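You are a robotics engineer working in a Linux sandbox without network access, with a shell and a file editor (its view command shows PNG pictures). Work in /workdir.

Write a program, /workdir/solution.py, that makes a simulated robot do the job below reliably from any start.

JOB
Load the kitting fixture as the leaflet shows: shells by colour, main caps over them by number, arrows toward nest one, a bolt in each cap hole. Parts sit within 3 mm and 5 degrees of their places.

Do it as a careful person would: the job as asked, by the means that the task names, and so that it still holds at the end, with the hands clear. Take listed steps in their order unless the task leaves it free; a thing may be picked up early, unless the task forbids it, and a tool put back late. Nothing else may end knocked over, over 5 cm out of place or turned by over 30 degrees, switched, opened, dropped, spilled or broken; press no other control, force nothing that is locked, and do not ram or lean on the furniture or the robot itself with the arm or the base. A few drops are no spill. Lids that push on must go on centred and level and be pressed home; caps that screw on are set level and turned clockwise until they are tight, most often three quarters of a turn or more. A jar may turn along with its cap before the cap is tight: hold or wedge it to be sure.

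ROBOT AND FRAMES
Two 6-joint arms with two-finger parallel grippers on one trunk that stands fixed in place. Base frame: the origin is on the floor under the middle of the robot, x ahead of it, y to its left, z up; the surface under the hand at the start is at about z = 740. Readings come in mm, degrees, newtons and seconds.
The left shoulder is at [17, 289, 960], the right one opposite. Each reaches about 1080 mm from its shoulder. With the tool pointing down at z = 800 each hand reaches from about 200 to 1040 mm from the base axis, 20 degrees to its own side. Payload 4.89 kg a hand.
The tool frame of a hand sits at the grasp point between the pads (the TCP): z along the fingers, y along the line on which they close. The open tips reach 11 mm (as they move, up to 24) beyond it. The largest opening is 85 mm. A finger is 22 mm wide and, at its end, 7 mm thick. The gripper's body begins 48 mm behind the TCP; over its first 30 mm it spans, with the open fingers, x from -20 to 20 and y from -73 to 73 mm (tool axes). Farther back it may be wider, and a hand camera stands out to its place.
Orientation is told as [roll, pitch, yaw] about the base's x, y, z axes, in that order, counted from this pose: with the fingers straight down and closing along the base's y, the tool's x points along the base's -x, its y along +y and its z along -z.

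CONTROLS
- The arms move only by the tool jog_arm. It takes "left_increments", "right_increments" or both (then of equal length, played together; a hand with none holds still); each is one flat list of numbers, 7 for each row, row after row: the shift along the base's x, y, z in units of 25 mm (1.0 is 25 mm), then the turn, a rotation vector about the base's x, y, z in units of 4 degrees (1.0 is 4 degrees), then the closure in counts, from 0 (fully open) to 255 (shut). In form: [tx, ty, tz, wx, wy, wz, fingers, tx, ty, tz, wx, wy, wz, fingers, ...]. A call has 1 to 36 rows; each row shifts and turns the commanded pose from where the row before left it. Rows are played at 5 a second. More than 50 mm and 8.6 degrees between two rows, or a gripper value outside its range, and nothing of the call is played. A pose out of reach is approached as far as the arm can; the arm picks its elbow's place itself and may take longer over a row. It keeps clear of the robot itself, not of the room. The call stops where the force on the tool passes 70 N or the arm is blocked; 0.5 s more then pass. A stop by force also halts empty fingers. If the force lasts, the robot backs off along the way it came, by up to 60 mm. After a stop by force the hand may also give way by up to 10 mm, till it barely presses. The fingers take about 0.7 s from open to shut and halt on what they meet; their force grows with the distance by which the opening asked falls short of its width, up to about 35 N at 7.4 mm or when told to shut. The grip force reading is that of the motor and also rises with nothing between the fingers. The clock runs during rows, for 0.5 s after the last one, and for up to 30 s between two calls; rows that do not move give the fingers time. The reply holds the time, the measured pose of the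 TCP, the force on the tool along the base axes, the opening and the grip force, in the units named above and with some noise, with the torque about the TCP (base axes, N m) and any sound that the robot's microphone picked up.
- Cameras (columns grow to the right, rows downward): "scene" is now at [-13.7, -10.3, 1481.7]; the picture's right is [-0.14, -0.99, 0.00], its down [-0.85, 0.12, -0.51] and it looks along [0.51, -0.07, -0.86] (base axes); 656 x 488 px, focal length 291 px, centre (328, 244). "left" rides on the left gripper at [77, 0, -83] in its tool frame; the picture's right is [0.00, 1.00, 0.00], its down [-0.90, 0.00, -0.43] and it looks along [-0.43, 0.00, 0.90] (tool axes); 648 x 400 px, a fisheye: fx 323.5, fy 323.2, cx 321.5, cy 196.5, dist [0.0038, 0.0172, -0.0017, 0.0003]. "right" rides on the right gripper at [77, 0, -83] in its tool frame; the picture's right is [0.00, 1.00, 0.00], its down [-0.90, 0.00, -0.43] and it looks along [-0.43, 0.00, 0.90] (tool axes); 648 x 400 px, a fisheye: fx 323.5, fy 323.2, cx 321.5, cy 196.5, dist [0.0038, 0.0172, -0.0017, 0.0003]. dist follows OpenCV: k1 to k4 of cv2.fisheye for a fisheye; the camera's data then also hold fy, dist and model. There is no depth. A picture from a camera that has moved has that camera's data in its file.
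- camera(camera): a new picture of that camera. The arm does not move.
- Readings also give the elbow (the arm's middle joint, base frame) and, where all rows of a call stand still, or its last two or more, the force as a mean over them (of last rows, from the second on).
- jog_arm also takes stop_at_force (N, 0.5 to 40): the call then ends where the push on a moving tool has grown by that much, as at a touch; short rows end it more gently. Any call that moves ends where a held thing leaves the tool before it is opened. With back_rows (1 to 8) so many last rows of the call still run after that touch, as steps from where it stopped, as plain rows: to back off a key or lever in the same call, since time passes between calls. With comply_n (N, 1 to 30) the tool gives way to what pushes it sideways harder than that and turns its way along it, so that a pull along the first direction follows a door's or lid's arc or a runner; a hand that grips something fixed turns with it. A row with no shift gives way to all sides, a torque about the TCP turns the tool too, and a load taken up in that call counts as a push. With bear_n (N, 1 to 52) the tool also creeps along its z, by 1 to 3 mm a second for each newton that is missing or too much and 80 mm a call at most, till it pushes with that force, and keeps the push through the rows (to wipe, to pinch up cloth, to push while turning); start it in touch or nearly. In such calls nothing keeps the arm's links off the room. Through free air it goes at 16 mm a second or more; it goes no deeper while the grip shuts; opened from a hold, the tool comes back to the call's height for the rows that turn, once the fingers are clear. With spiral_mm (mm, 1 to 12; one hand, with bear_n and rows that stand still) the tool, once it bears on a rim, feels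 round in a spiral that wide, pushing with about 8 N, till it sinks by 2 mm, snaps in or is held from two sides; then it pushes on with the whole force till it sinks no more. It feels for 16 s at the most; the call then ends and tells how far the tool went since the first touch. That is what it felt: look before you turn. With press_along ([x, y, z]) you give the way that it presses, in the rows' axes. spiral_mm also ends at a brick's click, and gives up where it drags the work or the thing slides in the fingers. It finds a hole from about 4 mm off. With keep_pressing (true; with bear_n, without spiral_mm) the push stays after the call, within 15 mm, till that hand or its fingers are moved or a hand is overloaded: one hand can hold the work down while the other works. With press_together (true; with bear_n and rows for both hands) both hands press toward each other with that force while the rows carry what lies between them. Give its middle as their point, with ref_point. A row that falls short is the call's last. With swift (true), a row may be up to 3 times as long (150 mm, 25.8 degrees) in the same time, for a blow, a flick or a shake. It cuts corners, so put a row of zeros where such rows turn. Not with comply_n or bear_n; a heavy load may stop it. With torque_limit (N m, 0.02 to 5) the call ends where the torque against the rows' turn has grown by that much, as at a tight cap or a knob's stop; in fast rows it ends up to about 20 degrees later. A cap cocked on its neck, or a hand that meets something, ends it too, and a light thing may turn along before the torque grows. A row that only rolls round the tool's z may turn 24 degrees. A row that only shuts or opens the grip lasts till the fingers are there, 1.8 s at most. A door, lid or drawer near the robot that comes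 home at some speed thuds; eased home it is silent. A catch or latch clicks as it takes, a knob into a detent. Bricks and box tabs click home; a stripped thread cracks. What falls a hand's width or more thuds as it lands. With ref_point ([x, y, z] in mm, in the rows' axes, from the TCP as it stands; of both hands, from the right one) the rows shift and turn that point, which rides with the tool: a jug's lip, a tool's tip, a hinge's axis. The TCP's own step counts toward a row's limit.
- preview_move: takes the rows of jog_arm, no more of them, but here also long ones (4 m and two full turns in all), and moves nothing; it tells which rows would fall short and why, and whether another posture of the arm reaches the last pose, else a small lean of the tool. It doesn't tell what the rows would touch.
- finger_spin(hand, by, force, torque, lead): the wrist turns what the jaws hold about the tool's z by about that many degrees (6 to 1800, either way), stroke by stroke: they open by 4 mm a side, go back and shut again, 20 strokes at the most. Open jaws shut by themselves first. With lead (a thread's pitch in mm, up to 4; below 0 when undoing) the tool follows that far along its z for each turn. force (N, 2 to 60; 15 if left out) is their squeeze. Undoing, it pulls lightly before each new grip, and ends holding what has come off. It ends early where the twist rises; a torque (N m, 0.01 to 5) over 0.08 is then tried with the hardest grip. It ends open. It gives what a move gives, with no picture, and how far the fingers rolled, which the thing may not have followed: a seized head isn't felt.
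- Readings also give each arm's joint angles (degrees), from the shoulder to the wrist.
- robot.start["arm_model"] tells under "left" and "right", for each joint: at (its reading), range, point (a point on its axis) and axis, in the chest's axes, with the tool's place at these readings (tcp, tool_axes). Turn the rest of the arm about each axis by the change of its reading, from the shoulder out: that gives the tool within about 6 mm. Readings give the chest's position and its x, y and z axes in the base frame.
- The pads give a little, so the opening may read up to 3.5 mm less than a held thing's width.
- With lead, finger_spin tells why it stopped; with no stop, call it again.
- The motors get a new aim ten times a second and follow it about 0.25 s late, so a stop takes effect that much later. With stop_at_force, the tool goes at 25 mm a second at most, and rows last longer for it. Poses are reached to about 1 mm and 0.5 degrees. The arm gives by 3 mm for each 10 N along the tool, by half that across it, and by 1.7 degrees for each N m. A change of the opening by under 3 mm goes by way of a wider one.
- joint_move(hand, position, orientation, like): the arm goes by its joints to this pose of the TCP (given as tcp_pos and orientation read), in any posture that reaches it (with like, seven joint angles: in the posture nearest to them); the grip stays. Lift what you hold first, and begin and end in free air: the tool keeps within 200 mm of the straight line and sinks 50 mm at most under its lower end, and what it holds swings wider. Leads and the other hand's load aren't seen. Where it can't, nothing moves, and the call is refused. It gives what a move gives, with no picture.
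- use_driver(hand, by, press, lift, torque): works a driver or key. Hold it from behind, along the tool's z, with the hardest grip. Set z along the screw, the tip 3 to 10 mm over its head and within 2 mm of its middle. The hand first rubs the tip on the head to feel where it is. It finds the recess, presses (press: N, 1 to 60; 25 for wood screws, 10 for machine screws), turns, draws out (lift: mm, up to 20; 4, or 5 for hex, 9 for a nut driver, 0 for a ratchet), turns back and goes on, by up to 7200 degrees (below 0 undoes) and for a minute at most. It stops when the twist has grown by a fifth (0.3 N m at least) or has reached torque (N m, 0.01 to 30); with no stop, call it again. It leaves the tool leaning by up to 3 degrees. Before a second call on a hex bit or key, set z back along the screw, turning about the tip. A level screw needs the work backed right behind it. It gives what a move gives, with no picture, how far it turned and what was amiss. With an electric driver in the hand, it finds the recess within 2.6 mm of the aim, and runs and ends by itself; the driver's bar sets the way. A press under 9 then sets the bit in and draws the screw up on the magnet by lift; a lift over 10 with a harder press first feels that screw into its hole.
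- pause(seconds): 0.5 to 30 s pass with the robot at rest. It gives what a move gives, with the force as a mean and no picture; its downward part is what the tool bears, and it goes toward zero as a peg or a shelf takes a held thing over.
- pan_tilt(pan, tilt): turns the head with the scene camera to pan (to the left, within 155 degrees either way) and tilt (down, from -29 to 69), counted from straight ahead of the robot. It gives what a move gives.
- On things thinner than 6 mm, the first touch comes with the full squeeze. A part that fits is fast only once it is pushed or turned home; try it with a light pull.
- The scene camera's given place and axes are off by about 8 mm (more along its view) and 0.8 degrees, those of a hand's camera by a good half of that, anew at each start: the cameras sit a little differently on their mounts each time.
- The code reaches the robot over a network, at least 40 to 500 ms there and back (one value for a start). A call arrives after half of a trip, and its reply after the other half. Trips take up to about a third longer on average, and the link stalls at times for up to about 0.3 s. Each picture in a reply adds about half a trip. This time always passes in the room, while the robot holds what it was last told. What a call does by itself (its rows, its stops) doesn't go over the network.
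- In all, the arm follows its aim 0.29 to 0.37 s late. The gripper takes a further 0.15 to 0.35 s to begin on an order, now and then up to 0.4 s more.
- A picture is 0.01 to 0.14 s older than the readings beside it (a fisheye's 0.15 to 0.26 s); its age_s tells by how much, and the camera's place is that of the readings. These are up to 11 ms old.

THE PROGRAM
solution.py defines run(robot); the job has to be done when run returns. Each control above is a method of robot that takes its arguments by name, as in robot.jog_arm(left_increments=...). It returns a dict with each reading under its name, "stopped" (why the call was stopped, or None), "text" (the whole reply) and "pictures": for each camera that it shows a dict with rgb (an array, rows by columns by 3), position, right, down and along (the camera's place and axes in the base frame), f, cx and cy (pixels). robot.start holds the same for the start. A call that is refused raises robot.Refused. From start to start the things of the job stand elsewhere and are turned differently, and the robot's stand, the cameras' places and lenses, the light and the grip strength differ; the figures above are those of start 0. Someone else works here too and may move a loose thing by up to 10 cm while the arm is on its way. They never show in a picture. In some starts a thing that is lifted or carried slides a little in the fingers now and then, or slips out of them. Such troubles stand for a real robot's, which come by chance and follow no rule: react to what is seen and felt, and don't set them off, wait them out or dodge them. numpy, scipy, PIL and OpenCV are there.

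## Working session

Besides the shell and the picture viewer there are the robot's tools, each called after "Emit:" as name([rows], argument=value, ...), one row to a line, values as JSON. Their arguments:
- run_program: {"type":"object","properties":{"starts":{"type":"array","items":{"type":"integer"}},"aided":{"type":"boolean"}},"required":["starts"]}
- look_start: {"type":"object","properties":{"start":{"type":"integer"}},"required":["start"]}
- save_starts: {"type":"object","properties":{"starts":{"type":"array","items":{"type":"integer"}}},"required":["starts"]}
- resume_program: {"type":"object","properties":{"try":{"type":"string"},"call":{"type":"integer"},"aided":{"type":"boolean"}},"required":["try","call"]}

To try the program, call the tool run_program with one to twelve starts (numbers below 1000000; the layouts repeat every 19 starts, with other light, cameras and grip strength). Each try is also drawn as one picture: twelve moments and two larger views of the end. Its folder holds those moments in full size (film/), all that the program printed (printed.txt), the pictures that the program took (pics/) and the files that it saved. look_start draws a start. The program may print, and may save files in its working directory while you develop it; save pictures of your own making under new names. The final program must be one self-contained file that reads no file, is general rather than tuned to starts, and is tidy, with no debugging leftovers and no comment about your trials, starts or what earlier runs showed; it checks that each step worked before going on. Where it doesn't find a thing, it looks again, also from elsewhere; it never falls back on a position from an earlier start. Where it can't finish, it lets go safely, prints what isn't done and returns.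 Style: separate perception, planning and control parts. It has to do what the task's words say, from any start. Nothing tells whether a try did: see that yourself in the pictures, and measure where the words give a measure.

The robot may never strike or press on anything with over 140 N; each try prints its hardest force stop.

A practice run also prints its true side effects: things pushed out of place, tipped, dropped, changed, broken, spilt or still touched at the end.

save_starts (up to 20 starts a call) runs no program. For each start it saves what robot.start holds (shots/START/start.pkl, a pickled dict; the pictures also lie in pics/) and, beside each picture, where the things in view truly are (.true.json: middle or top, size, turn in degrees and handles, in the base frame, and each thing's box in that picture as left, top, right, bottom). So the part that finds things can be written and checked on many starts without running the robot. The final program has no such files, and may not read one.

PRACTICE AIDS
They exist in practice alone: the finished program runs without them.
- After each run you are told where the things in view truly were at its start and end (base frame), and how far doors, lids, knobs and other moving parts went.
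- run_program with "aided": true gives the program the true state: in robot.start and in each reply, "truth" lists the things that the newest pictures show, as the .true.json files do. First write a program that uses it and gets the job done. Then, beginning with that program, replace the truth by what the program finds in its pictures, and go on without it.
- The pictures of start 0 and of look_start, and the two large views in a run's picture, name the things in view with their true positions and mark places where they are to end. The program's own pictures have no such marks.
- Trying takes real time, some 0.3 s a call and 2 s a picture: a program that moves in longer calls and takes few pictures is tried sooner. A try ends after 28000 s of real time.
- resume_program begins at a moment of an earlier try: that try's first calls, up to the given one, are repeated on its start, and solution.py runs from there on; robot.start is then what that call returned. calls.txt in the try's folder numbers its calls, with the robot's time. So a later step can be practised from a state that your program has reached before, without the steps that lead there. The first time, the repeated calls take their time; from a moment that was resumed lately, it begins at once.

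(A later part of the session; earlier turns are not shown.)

```bash
cd /workdir; cat src/p0_head.py src/p1_models.py
```

```text
"""Load the main-cap kitting fixture: five shells by colour, five caps by number, ten bolts.

The file has five parts: geometry, models, perception, planning and control; the job at its
end ties them together. Lengths are in mm, angles in degrees, forces in N. A pose is a 4 x 4
matrix, in the base frame unless it is said otherwise.
"""
from contextlib import suppress
from functools import cache
from itertools import islice, product

import cv2
import numpy as np
from scipy.ndimage import gaussian_filter1d
from scipy.optimize import linear_sum_assignment
from scipy.sparse.csgraph import dijkstra
from scipy.spatial import cKDTree
from scipy.spatial.transform import Rotation

# ======================================================================================
# Geometry
# ======================================================================================

X, Y, Z = np.eye(3)
FINGERS_DOWN = np.diag([-1.0, 1.0, -1.0])


def unit(vectors):
    return vectors / (np.linalg.norm(vectors, axis=-1, keepdims=True) + 1e-12)


def turn(rotation_vectors):
    """Rotation matrices from rotation vectors in degrees."""
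    vectors = np.asarray(rotation_vectors, float)
    return Rotation.from_rotvec(vectors.reshape(-1, 3), degrees=True).as_matrix().reshape(vectors.shape + (3,))


def turn_of(axes):
    """Rotation vectors in degrees from rotation matrices."""
    return Rotation.from_matrix(axes).as_rotvec(degrees=True)


def swing(start, end):
    """The smallest rotation that takes one direction to another."""
    axis = np.cross(start, end)
    angle = np.degrees(np.arctan2(np.linalg.norm(axis), start @ end))
    if np.linalg.norm(axis) < 1e-6:
        axis = np.cross(start, np.eye(3)[np.argmin(np.abs(start))])
    return turn(unit(axis) * angle)


def frame(place=(0, 0, 0), axes=np.eye(3)):
    """A pose, or a stack of poses, from places and axes."""
    place, axes = np.asarray(place, float), np.asarray(axes, float)
    pose = np.zeros(np.broadcast_shapes(place.shape[:-1], axes.shape[:-2]) + (4, 4))
    pose[..., :3, :3], pose[..., :3, 3], pose[..., 3, 3] = axes, place, 1
    return pose


def nudge(six):
    """The pose given by a shift and a rotation vector."""
    return frame(six[..., :3], turn(six[..., 3:]))


def shifted(pose, by):
    return frame(pose[..., :3, 3] + by, pose[..., :3, :3])


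def inverse(pose):
    return np.linalg.inv(pose)


def apply(pose, points):
    """Points of a frame, told in its parent frame; a stack of poses gives a stack of results."""
    place = pose[:3, 3] if pose.ndim == 2 else pose[..., None, :3, 3]
    return points @ np.swapaxes(pose[..., :3, :3], -1, -2) + place


def apart(first, second):
    """Distance and angle between two poses."""
    step = inverse(first) @ second
    return np.linalg.norm(step[:3, 3]), np.linalg.norm(turn_of(step[:3, :3]))


def angle_to(direction, other):
    return np.degrees(np.arccos(np.clip(direction @ other, -1, 1)))


def heading(direction):
    return np.degrees(np.arctan2(direction[..., 1], direction[..., 0]))


def wrapped(angle):
    return (angle + 180) % 360 - 180


def arc(radius, start, end, corners):
    angles = np.radians(np.linspace(start, end, corners))
    return radius * np.c_[np.cos(angles), np.sin(angles)]


def ring(radius, corners):
    return arc(radius, 0, 360, corners + 1)[:-1]


def rectangle(left, right, low, high):
    return np.array([(left, low), (right, low), (right, high), (left, high)], float)


# ======================================================================================
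# Models: what the things measure and look like
# ======================================================================================

RED, GREEN, BLUE, YELLOW, TINTED, WHITE, BEIGE, BLACK, GREY, METAL, BENCH, DARK, ANY = range(13)
COLOUR_NAMES = {RED: "red", GREEN: "green", BLUE: "blue", YELLOW: "yellow"}

BENCH_Z = 740.0
PLATE_TOP = 14.0
NEST_FLOOR = 34.0
NEST_Y = (186.0, 93.0, 0.0, -93.0, -186.0)
HOLE_X = 43.0
HOLE_TOP = 48.8
CROWN_TOP = 59.2
RACK_FLOOR = 8.0
RACK_TOP = 43.0
RACK_HOLES = [(x, y) for y in (27.5, -27.5) for x in (-110, -55, 0, 55, 110)]
ON_EDGE = frame(axes=np.array([X, Z, -Y]).T)


class Face:
    """A flat polygon, counter-clockwise from outside.

    For each side, `beyond` holds the normal of the next face where that has the same look, so
    that the side shows only in outline; None marks a side that always shows.
    """

    def __init__(self, corners, look, beyond=None):
        self.corners, self.look = corners, look
        self.following = np.roll(corners, -1, axis=0)
        self.normal = unit(np.cross(corners, self.following).sum(0))
        self.beyond = [-self.normal if n is None else n for n in beyond or [None] * len(corners)]

    def area_samples(self, step):
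        along = unit(self.following[0] - self.corners[0])
        basis = np.array([along, np.cross(self.normal, along)])
        flat = (self.corners - self.corners[0]) @ basis.T
        low, size = flat.min(0), np.ptp(flat, axis=0)
        counts = np.ceil(size / step).astype(int)
        grid = low + (np.indices(counts).reshape(2, -1).T + 0.5) * size / counts
        inside = np.zeros(len(grid), bool)
        for (u0, v0), (u1, v1) in zip(flat, np.roll(flat, -1, axis=0)):
            if v0 != v1:
                crossing = u0 + (grid[:, 1] - v0) * (u1 - u0) / (v1 - v0)
                inside ^= ((v0 > grid[:, 1]) != (v1 > grid[:, 1])) & (grid[:, 0] < crossing)
        points = self.corners[0] + grid[inside] @ basis
        return np.c_[points, np.tile([*self.normal, np.prod(size / counts), self.look], (len(points), 1))]

    def outline(self, step):
        """The corners with points between them, for a lens that bends straight lines."""
        counts = np.ceil(np.linalg.norm(self.following - self.corners, axis=1) / step).astype(int)
        return np.vstack([np.linspace(*side, endpoint=False) for side in zip(self.corners, self.following, counts)])

    def edge_samples(self, step):
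        rows = []
        for start, end, beyond in zip(self.corners, self.following, self.beyond):
            length = np.linalg.norm(end - start)
            count = int(np.ceil(length / step))
            points = start + np.outer((np.arange(count) + 0.5) / count, end - start)
            shared = [*unit(end - start), *self.normal, *beyond, length / count, self.look]
            rows.append(np.c_[points, np.tile(shared, (count, 1))])
        return np.vstack(rows)


def sticker(outline, look, pose):
    """One face in the x-y plane of a pose."""
    return [Face(apply(pose, np.c_[outline, np.zeros(len(outline))]), look)]


def prism(outline, low, high, look, pose=frame(), wall_looks=None, ends=(True, True)):
    """The faces of a counter-clockwise outline drawn out along the z of a pose."""
    count = len(outline)
    looks = wall_looks or [look] * count
    bottom, top = (apply(pose, np.c_[outline, np.full(count, z)]) for z in (low, high))
    up = pose[:3, 2]
    sides = np.roll(bottom, -1, axis=0) - bottom
    walls = unit(np.cross(sides, up))
    faces = []
    for i in range(count):
        before, after = i - 1, (i + 1) % count
        beyond = [-up if looks[i] == look else None, None, up if looks[i] == look else None, None]
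        for slot, other, bend in ((1, after, sides[after] @ walls[i]), (3, before, sides[i] @ walls[before])):
            if looks[other] == looks[i]:
                beyond[slot] = walls[other] if bend < 0 else walls[i]
        faces.append(Face(np.array([bottom[i], bottom[after], top[after], top[i]]), looks[i], beyond))
    if ends[0]:
        faces.append(Face(bottom[::-1], look, list(np.roll(walls[::-1], -1, axis=0))))
    if ends[1]:
        faces.append(Face(top, look, list(walls)))
    return faces


def block(left, right, near, far, low, high, look):
    return prism(rectangle(left, right, near, far), low, high, look)


def rounded(left, right, near, far, radius):
    centres = rectangle(left + radius, right - radius, near + radius, far - radius)
    return np.vstack([centre + arc(radius, 180 + 90 * i, 270 + 90 * i, 3) for i, centre in enumerate(centres)])


class Shape:
    """A rigid thing, sampled into points on its faces and points on its edges.

    Its poses leave open by which of the `spins` it is turned about its z.
    """

    def __init__(self, body, stickers=(), step=2.0, spins=(0,)):
        self.spins = frame(axes=turn(np.outer(spins, Z)))
        area = np.vstack([face.area_samples(step) for face in body])
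        marked = np.zeros(len(area), bool)
        if stickers:
            marks = np.vstack([face.area_samples(step) for face in stickers])
            area = area[cKDTree(marks[:, :3]).query(area[:, :3])[0] > 0.9 * step]
            marked = np.r_[np.zeros(len(area), bool), np.ones(len(marks), bool)]
            area = np.vstack([area, marks])
        self.points, self.normals, self.areas = area[:, :3], area[:, 3:6], area[:, 6]
        self.looks = area[:, 7].astype(int)
        self.telling = np.where(marked | (self.looks < TINTED), 3.0, 1.0)
        self.faces = [*body, *stickers]
        outlines = [face.outline(12) for face in self.faces]
        self.outlines, self.starts = np.vstack(outlines), np.cumsum([0, *map(len, outlines)])
        self.planes = np.array([(*face.normal, -face.normal @ face.corners[0]) for face in self.faces])
        edges = np.vstack([face.edge_samples(step) for face in self.faces])
        self.edge_points, self.edge_ways, self.edge_normals, self.edge_beyond = np.split(edges[:, :12], 4, axis=1)
        self.edge_lengths, self.edge_looks = edges[:, 12], edges[:, 13].astype(int)
        corners = np.vstack([face.corners for face in body])
        self.corners = np.unique(corners.round(2), axis=0)
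        self.middle = (corners.min(0) + corners.max(0)) / 2
        self.radius = np.linalg.norm(corners - self.middle, axis=1).max()
        outline = np.unique(self.edge_points.round(1), axis=0)
        self.solid = np.vstack([self.points, outline])

    def probes(self, count):
        """Evenly drawn indices of face points, and the weight that each stands for."""
        total = np.cumsum(self.areas * self.telling)
        jitter = np.random.default_rng(count).random(count)
        return np.searchsorted(total, (np.arange(count) + jitter) / count * total[-1]), total[-1] / count


def shell_shape(colour):
    """Origin on the axis of the arch, x along its chord, z toward its crown."""
    outside = np.vstack([arc(26.5, 0, 33, 4)[:-1], arc(26.5, 33, 147, 13), arc(26.5, 147, 180, 4)[1:]])
    outline = np.vstack([outside, arc(24, 180, 0, 13)])
    looks = [colour if 3 <= i < 15 else METAL for i in range(len(outline))]
    return Shape(prism(outline, -9.5, 9.5, METAL, ON_EDGE, looks), step=1.5)


def on_crown(angle, radius):
    """A pose on a cap's crown, with z along the outward normal."""
    return frame(axes=turn(angle * Y)) @ frame(radius * Z)


# The numbers on a cap, two on its crown and one on each flank; each reads upward along its x.
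CAP_LABELS = [on_crown(side * 13.7, CROWN_TOP + 0.2) for side in (-1, 1)] + [
    frame((0, side * 10.45, 45.7), np.array([Z, side * X, side * Y]).T) for side in (-1, 1)]
CAP_ARROW = np.array([(-2.2, -10), (2.2, -10), (2.2, -1.3), (7, -1.3), (0, 9.7), (-7, -1.3), (-2.2, -1.3)])


def cap_shape():
    """Origin in the middle of the parting face, x through the holes, y along the arrow."""
    outline = np.vstack([arc(58.8, 57.6, 122.4, 9), arc(31.6, 179, 1, 13)])
    bridge = prism(outline, -10.05, 10.05, GREY, ON_EDGE, [METAL] * 8 + [GREY] * 14)
    rim = prism(np.vstack([arc(33.6, 0, 180, 13), arc(27.05, 180, 0, 13)]), -12, 12, METAL, ON_EDGE)
    body = bridge[:8] + bridge[-2:] + rim[2:10] + rim[12:]
    stickers = sticker(CAP_ARROW, YELLOW, frame(CROWN_TOP * Z))
    for side, top, flank in zip((-1, 1), CAP_LABELS[:2], CAP_LABELS[2:]):
        boss = frame(side * HOLE_X * X)
        walls = prism(rounded(-12.9, 12.9, -12, 12, 4.3), 0, 46.7, METAL, boss, [GREY] * 12)
        body += [face for face in walls if face.normal[0] * side > -0.9]
        body += sticker(ring(11.2, 16), METAL, shifted(boss, HOLE_TOP * Z))
        stickers += sticker(ring(5.6, 12), BLACK, shifted(boss, HOLE_TOP * Z))
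        stickers += sticker(rectangle(-5.9, 5.9, -7.35, 7.35), WHITE, top)
        stickers += sticker(rectangle(-7.55, 7.55, -9.15, 9.15), WHITE, flank)
    return Shape(body, stickers)


def bolt_shape():
    """Origin at the tip, z toward the head."""
    thread = prism(ring(4.9, 12), 0.5, 30, DARK)
    shank = prism(ring(4.35, 12), 30, 80.9, BLACK, ends=(False, False))
    flange = prism(ring(10.2, 18), 80.9, 83.2, BLACK)
    head = prism(ring(8.4, 6), 83.2, 92.5, DARK, ends=(False, True))
    return Shape(thread + shank + flange + head, step=1.5, spins=range(0, 60, 10))


PATCH_PLACES = [np.array([-85, y - 15, PLATE_TOP + 1]) for y in NEST_Y]
LABEL_PLACES = [np.array([-85, y + 15, PLATE_TOP + 1]) for y in NEST_Y]
FIELD = rectangle(-11, 11, -13, 13)


def patches_shape(colours):
    return Shape([sticker(FIELD, colour, frame(place))[0] for colour, place in zip(colours, PATCH_PLACES)])


def fixture_shape(colours):
    """Origin on the bench under the middle nest, x along the nests, y toward nest one."""
    body = prism(rounded(-100, 90, -246, 246, 8), 0, PLATE_TOP, BEIGE, ends=(False, True))
    stickers = []
    for y, colour, patch, label in zip(NEST_Y, colours, PATCH_PLACES, LABEL_PLACES):
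        body += block(-68, 68, y - 28, y + 28, PLATE_TOP, NEST_FLOOR, BLACK)
        body += prism(arc(24, 0, 180, 11), -8.3, 8.3, METAL, frame((0, y, NEST_FLOOR)) @ ON_EDGE)
        for way in (-1, 1):
            body += block(*sorted((way * 57, way * 66)), y - 22, y + 22, NEST_FLOOR, NEST_FLOOR + 14, METAL)
            for side in (-1, 1):
                cheek = sorted((y + side * 12.5, y + side * 22))
                body += block(*sorted((way * 38, way * 57)), *cheek, NEST_FLOOR, NEST_FLOOR + 14, METAL)
                lug = sorted((y + side * 12.3, y + side * 15))
                body += block(*sorted((way * 20, way * 26)), *lug, NEST_FLOOR, NEST_FLOOR + 6, METAL)
        stickers += sticker(FIELD, colour, frame(patch)) + sticker(FIELD, WHITE, frame(label))
    shape = Shape(body, stickers)
    beside = np.abs(shape.points[:, 1, None] - np.array(NEST_Y)).min(1) > 28
    covered = ~beside & (np.abs(shape.points[:, 0]) < 68) & (np.abs(shape.points[:, 2] - PLATE_TOP) < 0.1)
    shape.areas[covered] = 0
    return shape


def rack_shape():
    """Origin on the bench under its middle, x along its rows."""
    foot = prism(rounded(-150, 150, -52, 52, 8), 0, RACK_FLOOR, BEIGE, ends=(False, True))
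    holes = [sticker(ring(5.5, 12), BLACK, frame((x, y, RACK_TOP + 0.1)))[0] for x, y in RACK_HOLES]
    shape = Shape(foot + prism(rectangle(-128, 128, -44, 44), RACK_FLOOR, RACK_TOP, BLUE, ends=(False, True)), holes)
    under = (np.abs(shape.points[:, :2]) < (128, 44)).all(1) & (shape.looks == BEIGE)
    shape.areas[under] = 0
    return shape


def leaflet_shape():
    """The leaning board on its stand. Origin in the middle of its foot, x toward its back."""
    outline = np.array([(0, 0), (195, 0), (156, 264), (152, 264)], float)
    return Shape(prism(outline, -212, 212, WHITE, ON_EDGE), step=3.0)


def finger_reach(gap):
    """How far the finger tips stand beyond the TCP at an opening."""
    return np.interp(gap, (20, 35, 52, 85), (24.2, 23.0, 20.6, 11.0))


@cache
def gripper_shape(gap):
    """The fingers and palm at an opening, as the hand's own camera sees them; in the tool frame."""
    tip, inner = finger_reach(gap), gap / 2
    body = block(-20, 20, -36, 36, -80, -50, ANY)
    for way in (90, 270):
        side = frame(axes=turn(way * Z)) @ ON_EDGE
        backing = [(inner + 7, tip - 44), (inner + 14, tip - 44), (inner + 14, tip - 11), (inner + 7, tip - 4)]
        elbow = min(inner + 50, 75)
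        knuckle = [(inner + 2, tip - 46), (14, -50), (14, -72), (elbow, -72), (elbow, -60),
                   (inner + 32, tip - 42), (inner + 14, tip - 35), (inner + 3, tip - 37.5)]
        body += prism(rectangle(inner, inner + 7, tip - 37.5, tip), -11, 11, ANY, side)
        body += prism(np.array(backing), -8, 8, ANY, side) + prism(np.array(knuckle), -11, 11, ANY, side)
        body += prism(np.array([(12, -72), (inner + 16, tip - 52), (inner + 1, tip - 42), (6, -60)]), -19, 19, ANY, side)
    return Shape(body, step=20)


def box_points(left, right, near, far, low, high, step):
    """Points on the surface of a box."""
    sides = [np.linspace(a, b, int(np.ceil((b - a) / step)) + 1) for a, b in ((left, right), (near, far), (low, high))]
    points = np.stack(np.meshgrid(*sides), -1).reshape(-1, 3)
    return points[np.isclose(points, (left, near, low)).any(1) | np.isclose(points, (right, far, high)).any(1)]


HAND_BOXES = [(-42, 42, -42, 42, -190, -70), (42, 94, -28, 28, -130, -72), (-54, -42, -20, 20, -150, -76),
              (-60, 60, -60, 60, -300, -190)]
HAND_POINTS = np.vstack([box_points(*box, 16) for box in HAND_BOXES])


@cache
def hand_points(*gaps):
    """Points on the whole hand, with its fingers at each of the openings; in the tool frame."""
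    points = [HAND_POINTS]
    for gap in gaps:
        tip, inner = finger_reach(gap), gap / 2
        finger = np.vstack([box_points(-11, 11, inner, inner + 7, tip - 36, tip, 6),
                            box_points(-8, 8, inner + 7, inner + 14, tip - 40, tip - 7, 8),
                            box_points(-18, 18, inner + 2, inner + 33, -60, tip - 41, 12),
                            box_points(-20, 20, 0, min(inner + 56, 75), -100, -58, 16)])
        points += [finger, finger * (1, -1, 1)]
    return np.vstack(points)


class Kind:
    """What all parts of one kind share.

    stages: the ways to lie on the bench, each one turn of the hand farther from upright than the
    one before; spins: turns about z that change nothing; entry: how far over its seat it is still
    free; may_fall: how far over its seat, and over the bench, it may be let go; push: the force
    that is enough to bring it home.
    """

    def __init__(self, stages, spins, entry, may_fall, push):
        self.stages = [turn(np.array(stage)) for stage in stages]
        self.rests, self.spins = np.concatenate(self.stages), frame(axes=turn(np.outer(spins, Z)))
        self.entry, self.may_fall, self.push = entry, may_fall, push


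SHELL = Kind([[0 * X], [90 * X, -90 * X], [180 * X]], (0, 180), 14, (0, 14), 6)
CAP = Kind([[0 * X], [90 * Y, -90 * Y], [90 * X, -90 * X, 168 * Y, -168 * Y]], (0,), 19, (0, 3), 12)
BOLT = Kind([[86.3 * Y]], range(0, 360, 30), HOLE_TOP + 5, (22, 4), 6)


class Part:
    """A loose thing. Its label is a shell's colour or a cap's number; its pose is None while it is
    lost or in a hand, and `last_seen` is where it was."""

    def __init__(self, kind, shape, label=None):
        self.kind, self.shape, self.label = kind, shape, label
        self.pose = self.last_seen = None
        self.attempts = 0

    def __str__(self):
        if self.kind is SHELL:
            return f"{COLOUR_NAMES[self.label]} shell"
        return f"cap {self.label}" if self.kind is CAP else "bolt"

    @property
    def lies_flat(self):
        return abs(apply(self.pose, self.shape.corners)[:, 2].min() - BENCH_Z) < 0.001

    def lose(self, near=None):
        self.last_seen, self.pose = apply(self.pose, self.shape.middle) if near is None else near, None


class Terrain:
    """The height of whatever stands on the bench, on a grid."""

    CELL, CORNER, SIZE = 2.0, np.array([0.0, -960.0]), (600, 960)

    def __init__(self, heights):
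        self.heights, self.grown = heights, {0: heights}

    @classmethod
    def cells(cls, points):
        index = np.clip(((points[..., :2] - cls.CORNER) / cls.CELL).astype(int), 0, np.array(cls.SIZE) - 1)
        return index[..., 0], index[..., 1]

    @classmethod
    def places(cls):
        return (np.moveaxis(np.indices(cls.SIZE), 0, -1) + 0.5) * cls.CELL + cls.CORNER

    def with_things(self, things):
        heights = self.heights.copy()
        for shape, pose, _ in things:
            points = apply(pose, shape.solid)
            np.maximum.at(heights, self.cells(points), points[:, 2].astype(np.float32))
        return Terrain(cv2.morphologyEx(heights, cv2.MORPH_CLOSE, np.ones((3, 3), np.uint8)))

    def at(self, points, margin=0):
        """The greatest height within a margin of each point, or the least for a margin below zero."""
        if margin not in self.grown:
            disc = cv2.getStructuringElement(cv2.MORPH_ELLIPSE, (2 * round(abs(margin) / self.CELL) + 1,) * 2)
            self.grown[margin] = (cv2.dilate if margin > 0 else cv2.erode)(self.heights, disc)
        return self.grown[margin][self.cells(points)]

    def clearance(self, poses, points, margin):
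        """How far a body could sink at each pose before it touches."""
        placed = apply(poses.astype(np.float32), points.astype(np.float32))
        return (placed[..., 2] - self.at(placed, margin)).min(-1)


class World:
    """What is known of the bench: the fixed things, the parts, and where the parts belong."""

    WORK_DEPTH = 380

    def __init__(self):
        self.fixed = {}
        self.parts, self.colours, self.digits = [], [], []
        self.inland = np.full(Terrain.SIZE, np.inf, np.float32)
        self.ground = Terrain(np.full(Terrain.SIZE, BENCH_Z, np.float32))

    @property
    def fixture(self):
        return self.fixed["fixture"][1]

    def set_bench(self, corners):
        """Keep the bench's outline; behind the work area stand stock and the back wall."""
        mask = np.zeros(Terrain.SIZE, np.uint8)
        cv2.fillConvexPoly(mask, np.int32(Terrain.cells(corners)).T[:, ::-1].copy(), 1)
        behind = (Terrain.places() - self.fixture[:2, 3]) @ self.fixture[:2, 0] - self.WORK_DEPTH
        mask[behind > 0] = 0
        self.inland = cv2.distanceTransform(mask, cv2.DIST_L2, 3) * Terrain.CELL
        heights = BENCH_Z + 140 * (behind > 0) + 900 * (behind > 110)
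        self.ground = Terrain(heights.astype(np.float32)).with_things(self.fixed.values())

    def from_edge(self, points):
        """How far points lie inside the bench's outline."""
        return self.inland[Terrain.cells(points)]

    def loose(self, without=None):
        return [(p.shape, p.pose, None) for p in self.parts if p is not without and p.pose is not None]

    def things(self, without=None):
        return [*self.fixed.values(), *self.loose(without)]

    def terrain(self, without=None):
        return self.ground.with_things(self.loose(without))

    def of_kind(self, kind):
        return [part for part in self.parts if part.kind is kind]

    def nest(self, index):
        return self.fixture @ frame((0, NEST_Y[index], NEST_FLOOR))

    def holes(self):
        """The seats of the bolts in the caps that are in place, the far row first."""
        caps = sorted((cap for cap in self.of_kind(CAP) if self.is_seated(cap)), key=lambda cap: cap.label)
        mouths = [apply(cap.pose, (x, 0, HOLE_TOP)) for x in (HOLE_X, -HOLE_X) for cap in caps]
        return [frame((x, y, BENCH_Z + NEST_FLOOR), self.fixture[:3, :3]) for x, y, _ in mouths]

    def in_nest(self, index):
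        parts = [part for part in self.parts if part.pose is not None]
        return [part for part in parts if np.all(np.abs((inverse(self.nest(index)) @ part.pose)[:2, 3]) < (60, 30))]

    def is_over_fixture(self, point):
        return np.all(np.abs(apply(inverse(self.fixture), point)[:2]) < (100, 250))

    def rack_holes(self):
        return [self.fixed["rack"][1] @ frame((x, y, RACK_FLOOR)) for x, y in RACK_HOLES]

    def seats(self, part):
        """All places where a part would be right."""
        if part.kind is SHELL:
            return [self.nest(i) for i, colour in enumerate(self.colours) if colour == part.label]
        if part.kind is CAP:
            return [self.nest(part.label - 1)] if part.label else []
        return self.holes()

    def ready_seats(self, part):
        """The seats that a part may go to now; a cap has to wait for the shell under it."""
        if part.kind is CAP and not any(p.kind is SHELL and self.is_seated(p) for p in self.in_nest(part.label - 1)):
            return []
        return self.seats(part)

    def vacant(self, seats, part):
        others = [p.pose[:3, 3] for p in self.of_kind(part.kind) if p is not part and p.pose is not None]
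        return [seat for seat in seats if all(np.linalg.norm(seat[:3, 3] - other) > 12 for other in others)]

    def seat_taken_by(self, part):
        return None if part.pose is None else next((seat for seat in self.seats(part) if sits_at(part, seat)), None)

    def is_seated(self, part):
        return self.seat_taken_by(part) is not None


def sits_at(part, seat):
    """Whether a part is in a seat, with room to spare on the 3 mm and 5 degrees that are allowed."""
    offset = inverse(seat) @ part.pose
    if part.kind is BOLT:
        entry = apply(offset, HOLE_TOP * Z) - HOLE_TOP * Z
        return np.linalg.norm(entry) < 3.5 and angle_to(offset[:3, 2], Z) < 6
    turned = min(apart(spin, offset)[1] for spin in part.kind.spins)
    return np.linalg.norm(apply(offset, part.shape.middle) - part.shape.middle) < 2.4 and turned < 4
```

```bash
cd /workdir; cat src/p2_perception.py
```

```text
# ======================================================================================
# Perception: pictures, and fitting models to them
# ======================================================================================

# Seen from inside a face of each look, the change of (r, g, b) across its edge.
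EDGE_STEP = {
    RED: (-1, 0.5, 0.5), GREEN: (1, -1, 0), BLUE: (0.7, 0.3, -1), YELLOW: (-0.5, -0.5, 0.6),
    WHITE: (-0.4, -0.4, -0.4), BEIGE: (-0.7, -0.2, -0.2), BLACK: (0.6, 0.6, 0.6),
}


def ramp(values, zero, one):
    return np.clip((values - zero) / (one - zero), 0, 1)


def colour_measures(tone):
    r, g, b = np.moveaxis(tone, -1, 0)
    return (r + g + b) / 3, (r - g) / (r + g + 0.1), ((r + g) / 2 - b) / ((r + g) / 2 + b + 0.1)


def likeness(tone, bench_redness):
    """For each look, how well each pixel of a balanced picture suits it (0 to 1)."""
    light, redness, yellowness = colour_measures(tone)
    suits = np.ones((ANY + 1,) + light.shape, np.float32)
    suits[RED] = ramp(redness, 0.12, 0.25) * ramp(yellowness, 0.45, 0.35)
    suits[GREEN] = ramp(redness / bench_redness, 1.6, 2.3) * ramp(yellowness, -0.05, 0.03) * ramp(light, 0.12, 0.2)
    suits[BLUE] = ramp(yellowness, -0.1, -0.2) * ramp(light, 0.16, 0.24)
    suits[YELLOW] = ramp(yellowness, 0.18, 0.3) * ramp(redness, 0.22, 0.14) * ramp(redness, -0.12, -0.06)
    suits[TINTED] = suits[:TINTED].max(0)
    plain = 1 - suits[TINTED]
    greenish = ramp(redness / bench_redness, 0.3, 0.6)
    suits[BENCH] = plain * greenish * ramp(light, 0.26, 0.38)
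    neutral = plain - suits[BENCH]
    suits[WHITE] = neutral * ramp(light, 0.45, 0.65)
    suits[BEIGE] = neutral * ramp(light + 2 * np.clip(yellowness, -0.05, 0.1), 0.38, 0.56)
    suits[BLACK] = plain * ramp(light, 0.34, 0.22)
    suits[DARK] = np.maximum(neutral * ramp(light, 0.66, 0.46), plain * ramp(light, 0.46, 0.36))
    lit_iron = neutral * ramp(yellowness, 0.035, 0.02) * ramp(light, 1.0, 0.75)
    suits[GREY] = np.maximum(suits[DARK], lit_iron) * ramp(light, 0.12, 0.22)
    suits[METAL] = np.maximum(neutral, 0.8 * plain * ramp(light, 0.65, 0.45)) * ramp(light, 0.1, 0.22)
    return suits.astype(np.float16)


class Camera:
    """What is learnt about a camera: how it sits on its mount, what has to be added to the places
    that its arm tells, and the colour that it gives white."""

    def __init__(self):
        self.mount, self.shift = np.zeros(6), np.zeros(3)
        self.white = self.rays = None


class View:
    """One picture with its camera, and what the known things should look like in it."""

    def __init__(self, picture, camera, grippers):
        self.camera, self.grippers = camera, grippers
        self.rgb = np.asarray(picture["rgb"], np.uint8)
        self.height, self.width = self.rgb.shape[:2]
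        left, _, right = np.linalg.svd(np.array([picture[k] for k in ("right", "down", "along")], float).T)
        self.stated = frame(picture["position"], left @ right)
        self.focal = np.float32([picture["f"], picture.get("fy", picture["f"])])
        self.centre = np.float32([picture["cx"], picture["cy"]])
        self.bend = [float(k) for k in picture["dist"]] if picture.get("model") == "fisheye" else None
        if camera.white is None:
            paleness = self.rgb.min(2)
            low, high = np.percentile(paleness, (96, 99))
            camera.white = self.rgb[(paleness >= low) & (paleness <= high)].mean(0)
        if camera.rays is None:
            camera.rays = self.rays(np.dstack(np.indices(self.rgb.shape[:2])[::-1])).astype(np.float32)
        self.balance()

    def balance(self):
        """Take out the camera's colour cast, and set the exposure by the bench."""
        self.tone = self.rgb / self.camera.white.astype(np.float32)
        smooth = cv2.GaussianBlur(self.tone, (0, 0), 0.7)
        light, redness, yellowness = colour_measures(smooth[::3, ::3])
        bench = (redness < -0.035) & (redness > -0.2) & (np.abs(yellowness) < 0.08) & (light > 0.3)
        gain, bench_redness = 1.0, -0.08
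        if bench.mean() > 0.04:
            gain, bench_redness = 0.68 / float(np.median(light[bench])), float(np.median(redness[bench]))
        self.tone *= gain
        self.suits = likeness(smooth * gain, bench_redness)
        self.depth = np.full((self.height, self.width), 1e4, np.float32)
        self.explained = np.full_like(self.depth, 0.5)

    @property
    def pose(self):
        return shifted(self.stated @ nudge(self.camera.mount), self.camera.shift)

    def bent(self, angle):
        square = angle * angle
        k1, k2, k3, k4 = self.bend
        return 1 + square * (k1 + square * (k2 + square * (k3 + square * k4)))

    def pixels(self, local):
        """Where points of the camera's frame lie in the picture."""
        x, y, z = np.moveaxis(local, -1, 0)
        if self.bend is None:
            scale = 1 / np.maximum(z, 1e-3)
        else:
            radius = np.sqrt(x * x + y * y) + 1e-6
            angle = np.minimum(np.arctan2(radius, z), 1.6)
            scale = angle * self.bent(angle) / radius
        return np.stack([x * scale, y * scale], -1) * self.focal + self.centre

    def project(self, points):
        return self.pixels(apply(inverse(self.pose), points))

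    def rays(self, pixels):
        """The directions of pixels in the camera's frame."""
        flat = (pixels - self.centre) / self.focal
        if self.bend is None:
            return unit(np.concatenate([flat, np.ones_like(flat[..., :1])], -1))
        angle = seen = np.linalg.norm(flat, axis=-1, keepdims=True)
        for _ in range(5):
            angle = seen / self.bent(angle)
        return np.concatenate([unit(flat) * np.sin(angle), np.cos(angle)], -1)

    def at_height(self, rays, z):
        """Where rays come down to a height; very far off if they do not."""
        pose = self.pose
        rays = rays @ pose[:3, :3].T
        return pose[:3, 3] + rays * ((z - pose[2, 3]) / np.minimum(rays[..., 2], -1e-3))[..., None]

    def cells(self, pixels):
        """Flat pixel indices, and which of them lie inside the picture."""
        u, v = pixels[..., 0] + 0.5, pixels[..., 1] + 0.5
        inside = (u > 2) & (u < self.width - 2) & (v > 2) & (v < self.height - 2)
        return np.where(inside, v.astype(np.int32) * self.width + u.astype(np.int32), 0), inside

    def sample(self, pixels):
        pixels = pixels.astype(np.float32)
        return cv2.remap(self.tone, pixels[..., 0], pixels[..., 1], cv2.INTER_LINEAR, None, cv2.BORDER_REPLICATE)

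    def shows(self, points):
        """Which points lie in the picture and behind nothing that is known."""
        local = apply(inverse(self.pose), points)
        cells, inside = self.cells(self.pixels(local))
        return inside & (np.linalg.norm(local, axis=-1) < self.depth.take(cells) + 8)

    def hides(self, shape, pose, points):
        """Which of its own points a shape hides."""
        depth = np.full_like(self.depth, 1e4)
        self.draw(shape, pose, ANY, depth, np.zeros(depth.shape, np.uint8))
        local = apply(inverse(self.pose) @ pose, points)
        farthest = cv2.dilate(depth, np.ones((3, 3), np.uint8)).take(self.cells(self.pixels(local))[0])
        return np.linalg.norm(local, axis=-1) > farthest + 3

    def patch(self, pose, xs, ys):
        """The picture as it lies on the x-y plane of a pose."""
        x, y = np.meshgrid(xs, ys, indexing="ij")
        return self.sample(self.project(apply(pose, np.stack([x, y, 0 * x], -1))))

    def draw(self, shape, pose, look, depths, looks):
        """Draw a shape's faces into pictures of depths and looks, where they are in front."""
        to_shape = inverse(pose) @ self.pose
        pixels, planes = self.project(apply(pose, shape.outlines)), shape.planes @ to_shape
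        size = (self.width, self.height)
        lows = np.clip(np.minimum.reduceat(pixels, shape.starts[:-1]), 0, size).astype(int)
        highs = np.clip(np.maximum.reduceat(pixels, shape.starts[:-1]) + 2, 0, size).astype(int)
        for i in np.flatnonzero((planes[:, 3] > 0) & (highs > lows).all(1)):
            box = np.s_[lows[i, 1]:highs[i, 1], lows[i, 0]:highs[i, 0]]
            outline = np.clip(pixels[shape.starts[i]:shape.starts[i + 1]] - lows[i], -2000, 2000)
            covered = cv2.fillPoly(np.zeros(looks[box].shape, np.uint8), [np.int32(outline * 8)], 1, shift=3)
            depth = planes[i, 3] / np.maximum(self.camera.rays[box] @ -planes[i, :3].astype(np.float32), 1e-6)
            nearer = (covered > 0) & (depth < depths[box])
            depths[box][nearer] = depth[nearer]
            looks[box][nearer] = shape.faces[i].look if look is None else look

    def expect(self, things, world):
        """Draw the known things, to tell which pixels they explain and what they hide."""
        self.depth[:] = 1e4
        on_bench = world.from_edge(self.at_height(self.camera.rays[::4, ::4], BENCH_Z)) > 6
        looks = cv2.resize(np.uint8(np.where(on_bench, BENCH, ANY)), (self.width, self.height), interpolation=0)
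        for thing in [*things, *self.grippers]:
            self.draw(*thing, self.depth, looks)
        self.explained[:] = 0.3
        for look in np.flatnonzero(np.bincount(looks.ravel())):
            near = cv2.dilate(np.uint8(looks == look), np.ones((7, 7), np.uint8)) > 0
            self.explained[near] = np.maximum(self.explained[near], self.suits[look][near])


def evidence(views, shape, poses, count=400):
    """For each pose: how many more pixels the shape explains than the known things do alone,
    how many suit it, how many it covers, and how many it would if nothing hid it."""
    chosen, weight = shape.probes(count)
    points, normals = shape.points[chosen].astype(np.float32), shape.normals[chosen].astype(np.float32)
    sums = np.zeros((4, len(poses)))
    for view in views:
        relative = (inverse(view.pose) @ poses).astype(np.float32)
        first = shape.looks[chosen] * view.depth.size
        for at in range(0, len(poses), 200):
            batch = relative[at:at + 200]
            local = apply(batch, points)
            eyes = -np.einsum("nji,nj->ni", batch[:, :3, :3], batch[:, :3, 3])
            facing = np.maximum(eyes @ normals.T - np.einsum("ij,ij->i", points, normals), 0)
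            distance = np.sqrt(np.einsum("nij,nij->ni", local, local))
            cells, inside = view.cells(view.pixels(local))
            whole = facing / (distance * distance * distance)
            area = whole * (inside & (distance < view.depth.take(cells) + 8))
            suited = (area * view.suits.take(first + cells)).sum(1)
            found = [suited - (area * view.explained.take(cells)).sum(1), suited, area.sum(1), whole.sum(1)]
            sums[:, at:at + 200] += np.array(found) * weight * view.focal.prod()
    return sums


def varied(shape, poses, changes, axes):
    """Poses shifted along, and turned about, axes through the shape's middle."""
    pivots = frame(apply(poses, shape.middle[None])[..., 0, :], axes)
    return pivots @ nudge(changes) @ inverse(pivots) @ poses


def climb(views, shape, poses, spread, axes=np.eye(3), weigh=None, keep=12, rounds=10):
    """From many guesses, the few distinct poses that explain most, best first.

    `weigh` may turn poses and the pixels that they explain into a better measure.
    """
    rng = np.random.default_rng(0)

    def merit(candidates, count):
        gain = evidence(views, shape, candidates, count)[0]
        return gain if weigh is None else weigh(candidates, gain)

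    def best_of(candidates, merits, most):
        marks = apply(candidates, shape.middle + shape.radius * np.eye(3)[[0, 2]]).reshape(-1, 6)
        chosen, merits = [], merits.copy()
        while len(chosen) < most and np.isfinite(merits.max()):
            chosen.append(merits.argmax())
            merits[np.abs(marks - marks[chosen[-1]]).max(1) < 0.25 * shape.radius] = -np.inf
        return candidates[chosen]

    poses = best_of(poses, merit(poses, 160), keep)
    for scale in np.geomspace(1, 0.1, rounds):
        changes = rng.normal(size=(len(poses), 40, 6)) * spread * scale * rng.uniform(0.3, 1, (1, 40, 1))
        changes[:, 0] = 0
        brood = varied(shape, poses[:, None], changes, axes)
        merits = merit(brood.reshape(-1, 4, 4), 300 if scale > 0.3 else 700).reshape(len(poses), -1)
        parents = brood[np.arange(len(poses)), merits.argmax(1)]
        poses = best_of(parents, merits.max(1), max(3, int(0.75 * len(poses))))
    return poses


class Edges:
    """A shape's edges as one picture shows them, sought within `reach` pixels of a pose."""

    def __init__(self, view, shape, pose, reach, spin):
        pose = pose @ spin
        relative = inverse(view.pose) @ pose
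        sight = inverse(relative)[:3, 3] - shape.edge_points
        facing, beyond = (np.einsum("ij,ij->i", sight, n) for n in (shape.edge_normals, shape.edge_beyond))
        chosen = np.flatnonzero((facing > 0) & (beyond < 0))
        chosen = chosen[view.shows(apply(pose, shape.edge_points[chosen]))]
        if len(chosen):
            chosen = chosen[~view.hides(shape, pose, shape.edge_points[chosen])]
        self.view, self.points = view, shape.edge_points[chosen]
        self.pixels, self.outward = np.zeros((2, 0, 2))
        self.lengths, self.weights = np.zeros((2, 0))
        self.support = 0
        if len(chosen):
            pixels = view.pixels(apply(relative, self.points))
            ways = view.pixels(apply(relative, self.points + shape.edge_ways[chosen])) - pixels
            self.outward = unit(ways[:, ::-1] * (-1, 1))
            offsets, strength = self.steps(pixels, shape.edge_looks[chosen], reach)
            self.pixels = pixels + offsets[:, None] * self.outward
            self.lengths = np.minimum(np.linalg.norm(ways, axis=1) * shape.edge_lengths[chosen], 4) / 4
            self.weights = strength * self.lengths
            self.support = self.weights @ ramp(np.abs(offsets), reach, 0) / self.lengths.sum()
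        self.points = apply(spin, self.points)

    def steps(self, pixels, looks, reach):
        """How far outward of each pixel the fitting change of colour lies, and how clear it is."""
        offsets = np.arange(-reach - 3, reach + 3.01, 0.5)
        profiles = self.view.sample(pixels[:, None] + offsets[:, None] * self.outward[:, None])
        slopes = gaussian_filter1d(profiles, 1.6, axis=1, order=1) * 6
        response = np.linalg.norm(slopes, axis=2) / 2
        for look in set(looks) & set(EDGE_STEP):
            response[looks == look] = slopes[looks == look] @ np.float32(EDGE_STEP[look])
        before, here, after = response[:, 5:-7], response[:, 6:-6], response[:, 7:-5]
        peaks = np.sqrt(np.maximum(here, 0)) * (here >= before) * (here > after)
        best = np.arange(len(pixels)), (peaks / (1 + (offsets[6:-6] / reach) ** 2)).argmax(1)
        curve = np.minimum(before[best] - 2 * here[best] + after[best], -1e-6)
        between = np.clip(0.25 * (before[best] - after[best]) / curve, -0.25, 0.25)
        return offsets[6:-6][best[1]] + between, ramp(peaks[best] ** 2, 0.03, 0.15)

    def errors(self, pose):
        return np.einsum("ij,ij->i", self.view.project(apply(pose, self.points)) - self.pixels, self.outward)

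    def share_at(self, poses):
        """For poses near this one, the share of the edges that has a change of colour across it."""
        relative = (inverse(self.view.pose) @ poses).astype(np.float32)
        pixels = self.view.pixels(apply(relative, self.points[::2].astype(np.float32)))
        outside, inside = (self.view.sample(pixels + way * self.outward[::2]) for way in (1.2, -1.2))
        return ramp(np.abs(outside - inside).mean(2), 0.02, 0.1) @ self.lengths[::2] / (self.lengths[::2].sum() + 1)


def edges_of(view, shape, pose, reach):
    return max((Edges(view, shape, pose, reach, spin) for spin in shape.spins), key=lambda edges: edges.support)


def fit_edges(errors_of, values, spread, weights, tolerance):
    """Gauss-Newton steps toward the values that make edge errors small and stray little from zero
    for their `spread`. Edges that stay much farther off than `tolerance` count little."""
    for _ in range(4):
        errors = errors_of(values)
        slopes = np.array([errors_of(values + 0.01 * step) - errors for step in np.eye(len(values))]) / 0.01
        trust = weights / (1 + (errors / tolerance) ** 2) ** 2
        stiffness = np.diag(np.maximum(spread, 0.01) ** -2.0)
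        values = values - np.linalg.solve((slopes * trust) @ slopes.T + stiffness,
                                          (slopes * trust) @ errors + stiffness @ values)
    return values


def refine(views, shape, pose, spread, axes=np.eye(3), expected=None):
    """Fit a pose to the edges in the pictures; `spread` tells how far it may stray from the expected one."""
    expected = pose if expected is None else expected
    pivot = frame(apply(expected, shape.middle), axes)
    step = inverse(pivot) @ pose @ inverse(expected) @ pivot
    change = np.r_[step[:3, 3], turn_of(step[:3, :3]), 0]
    for reach in (4, 3, 2):
        edges = [edges_of(view, shape, varied(shape, expected, change[:6], axes), reach) for view in views]

        def errors_of(values):
            guess, blur_growth = varied(shape, expected, values[:6], axes), values[6]
            return np.concatenate([e.errors(guess) for e in edges]) + blur_growth

        weights = np.concatenate([e.weights for e in edges])
        change = fit_edges(errors_of, change, np.r_[spread, 0.3], weights, 0.7 * reach)
    return varied(shape, expected, change[:6], axes)
```

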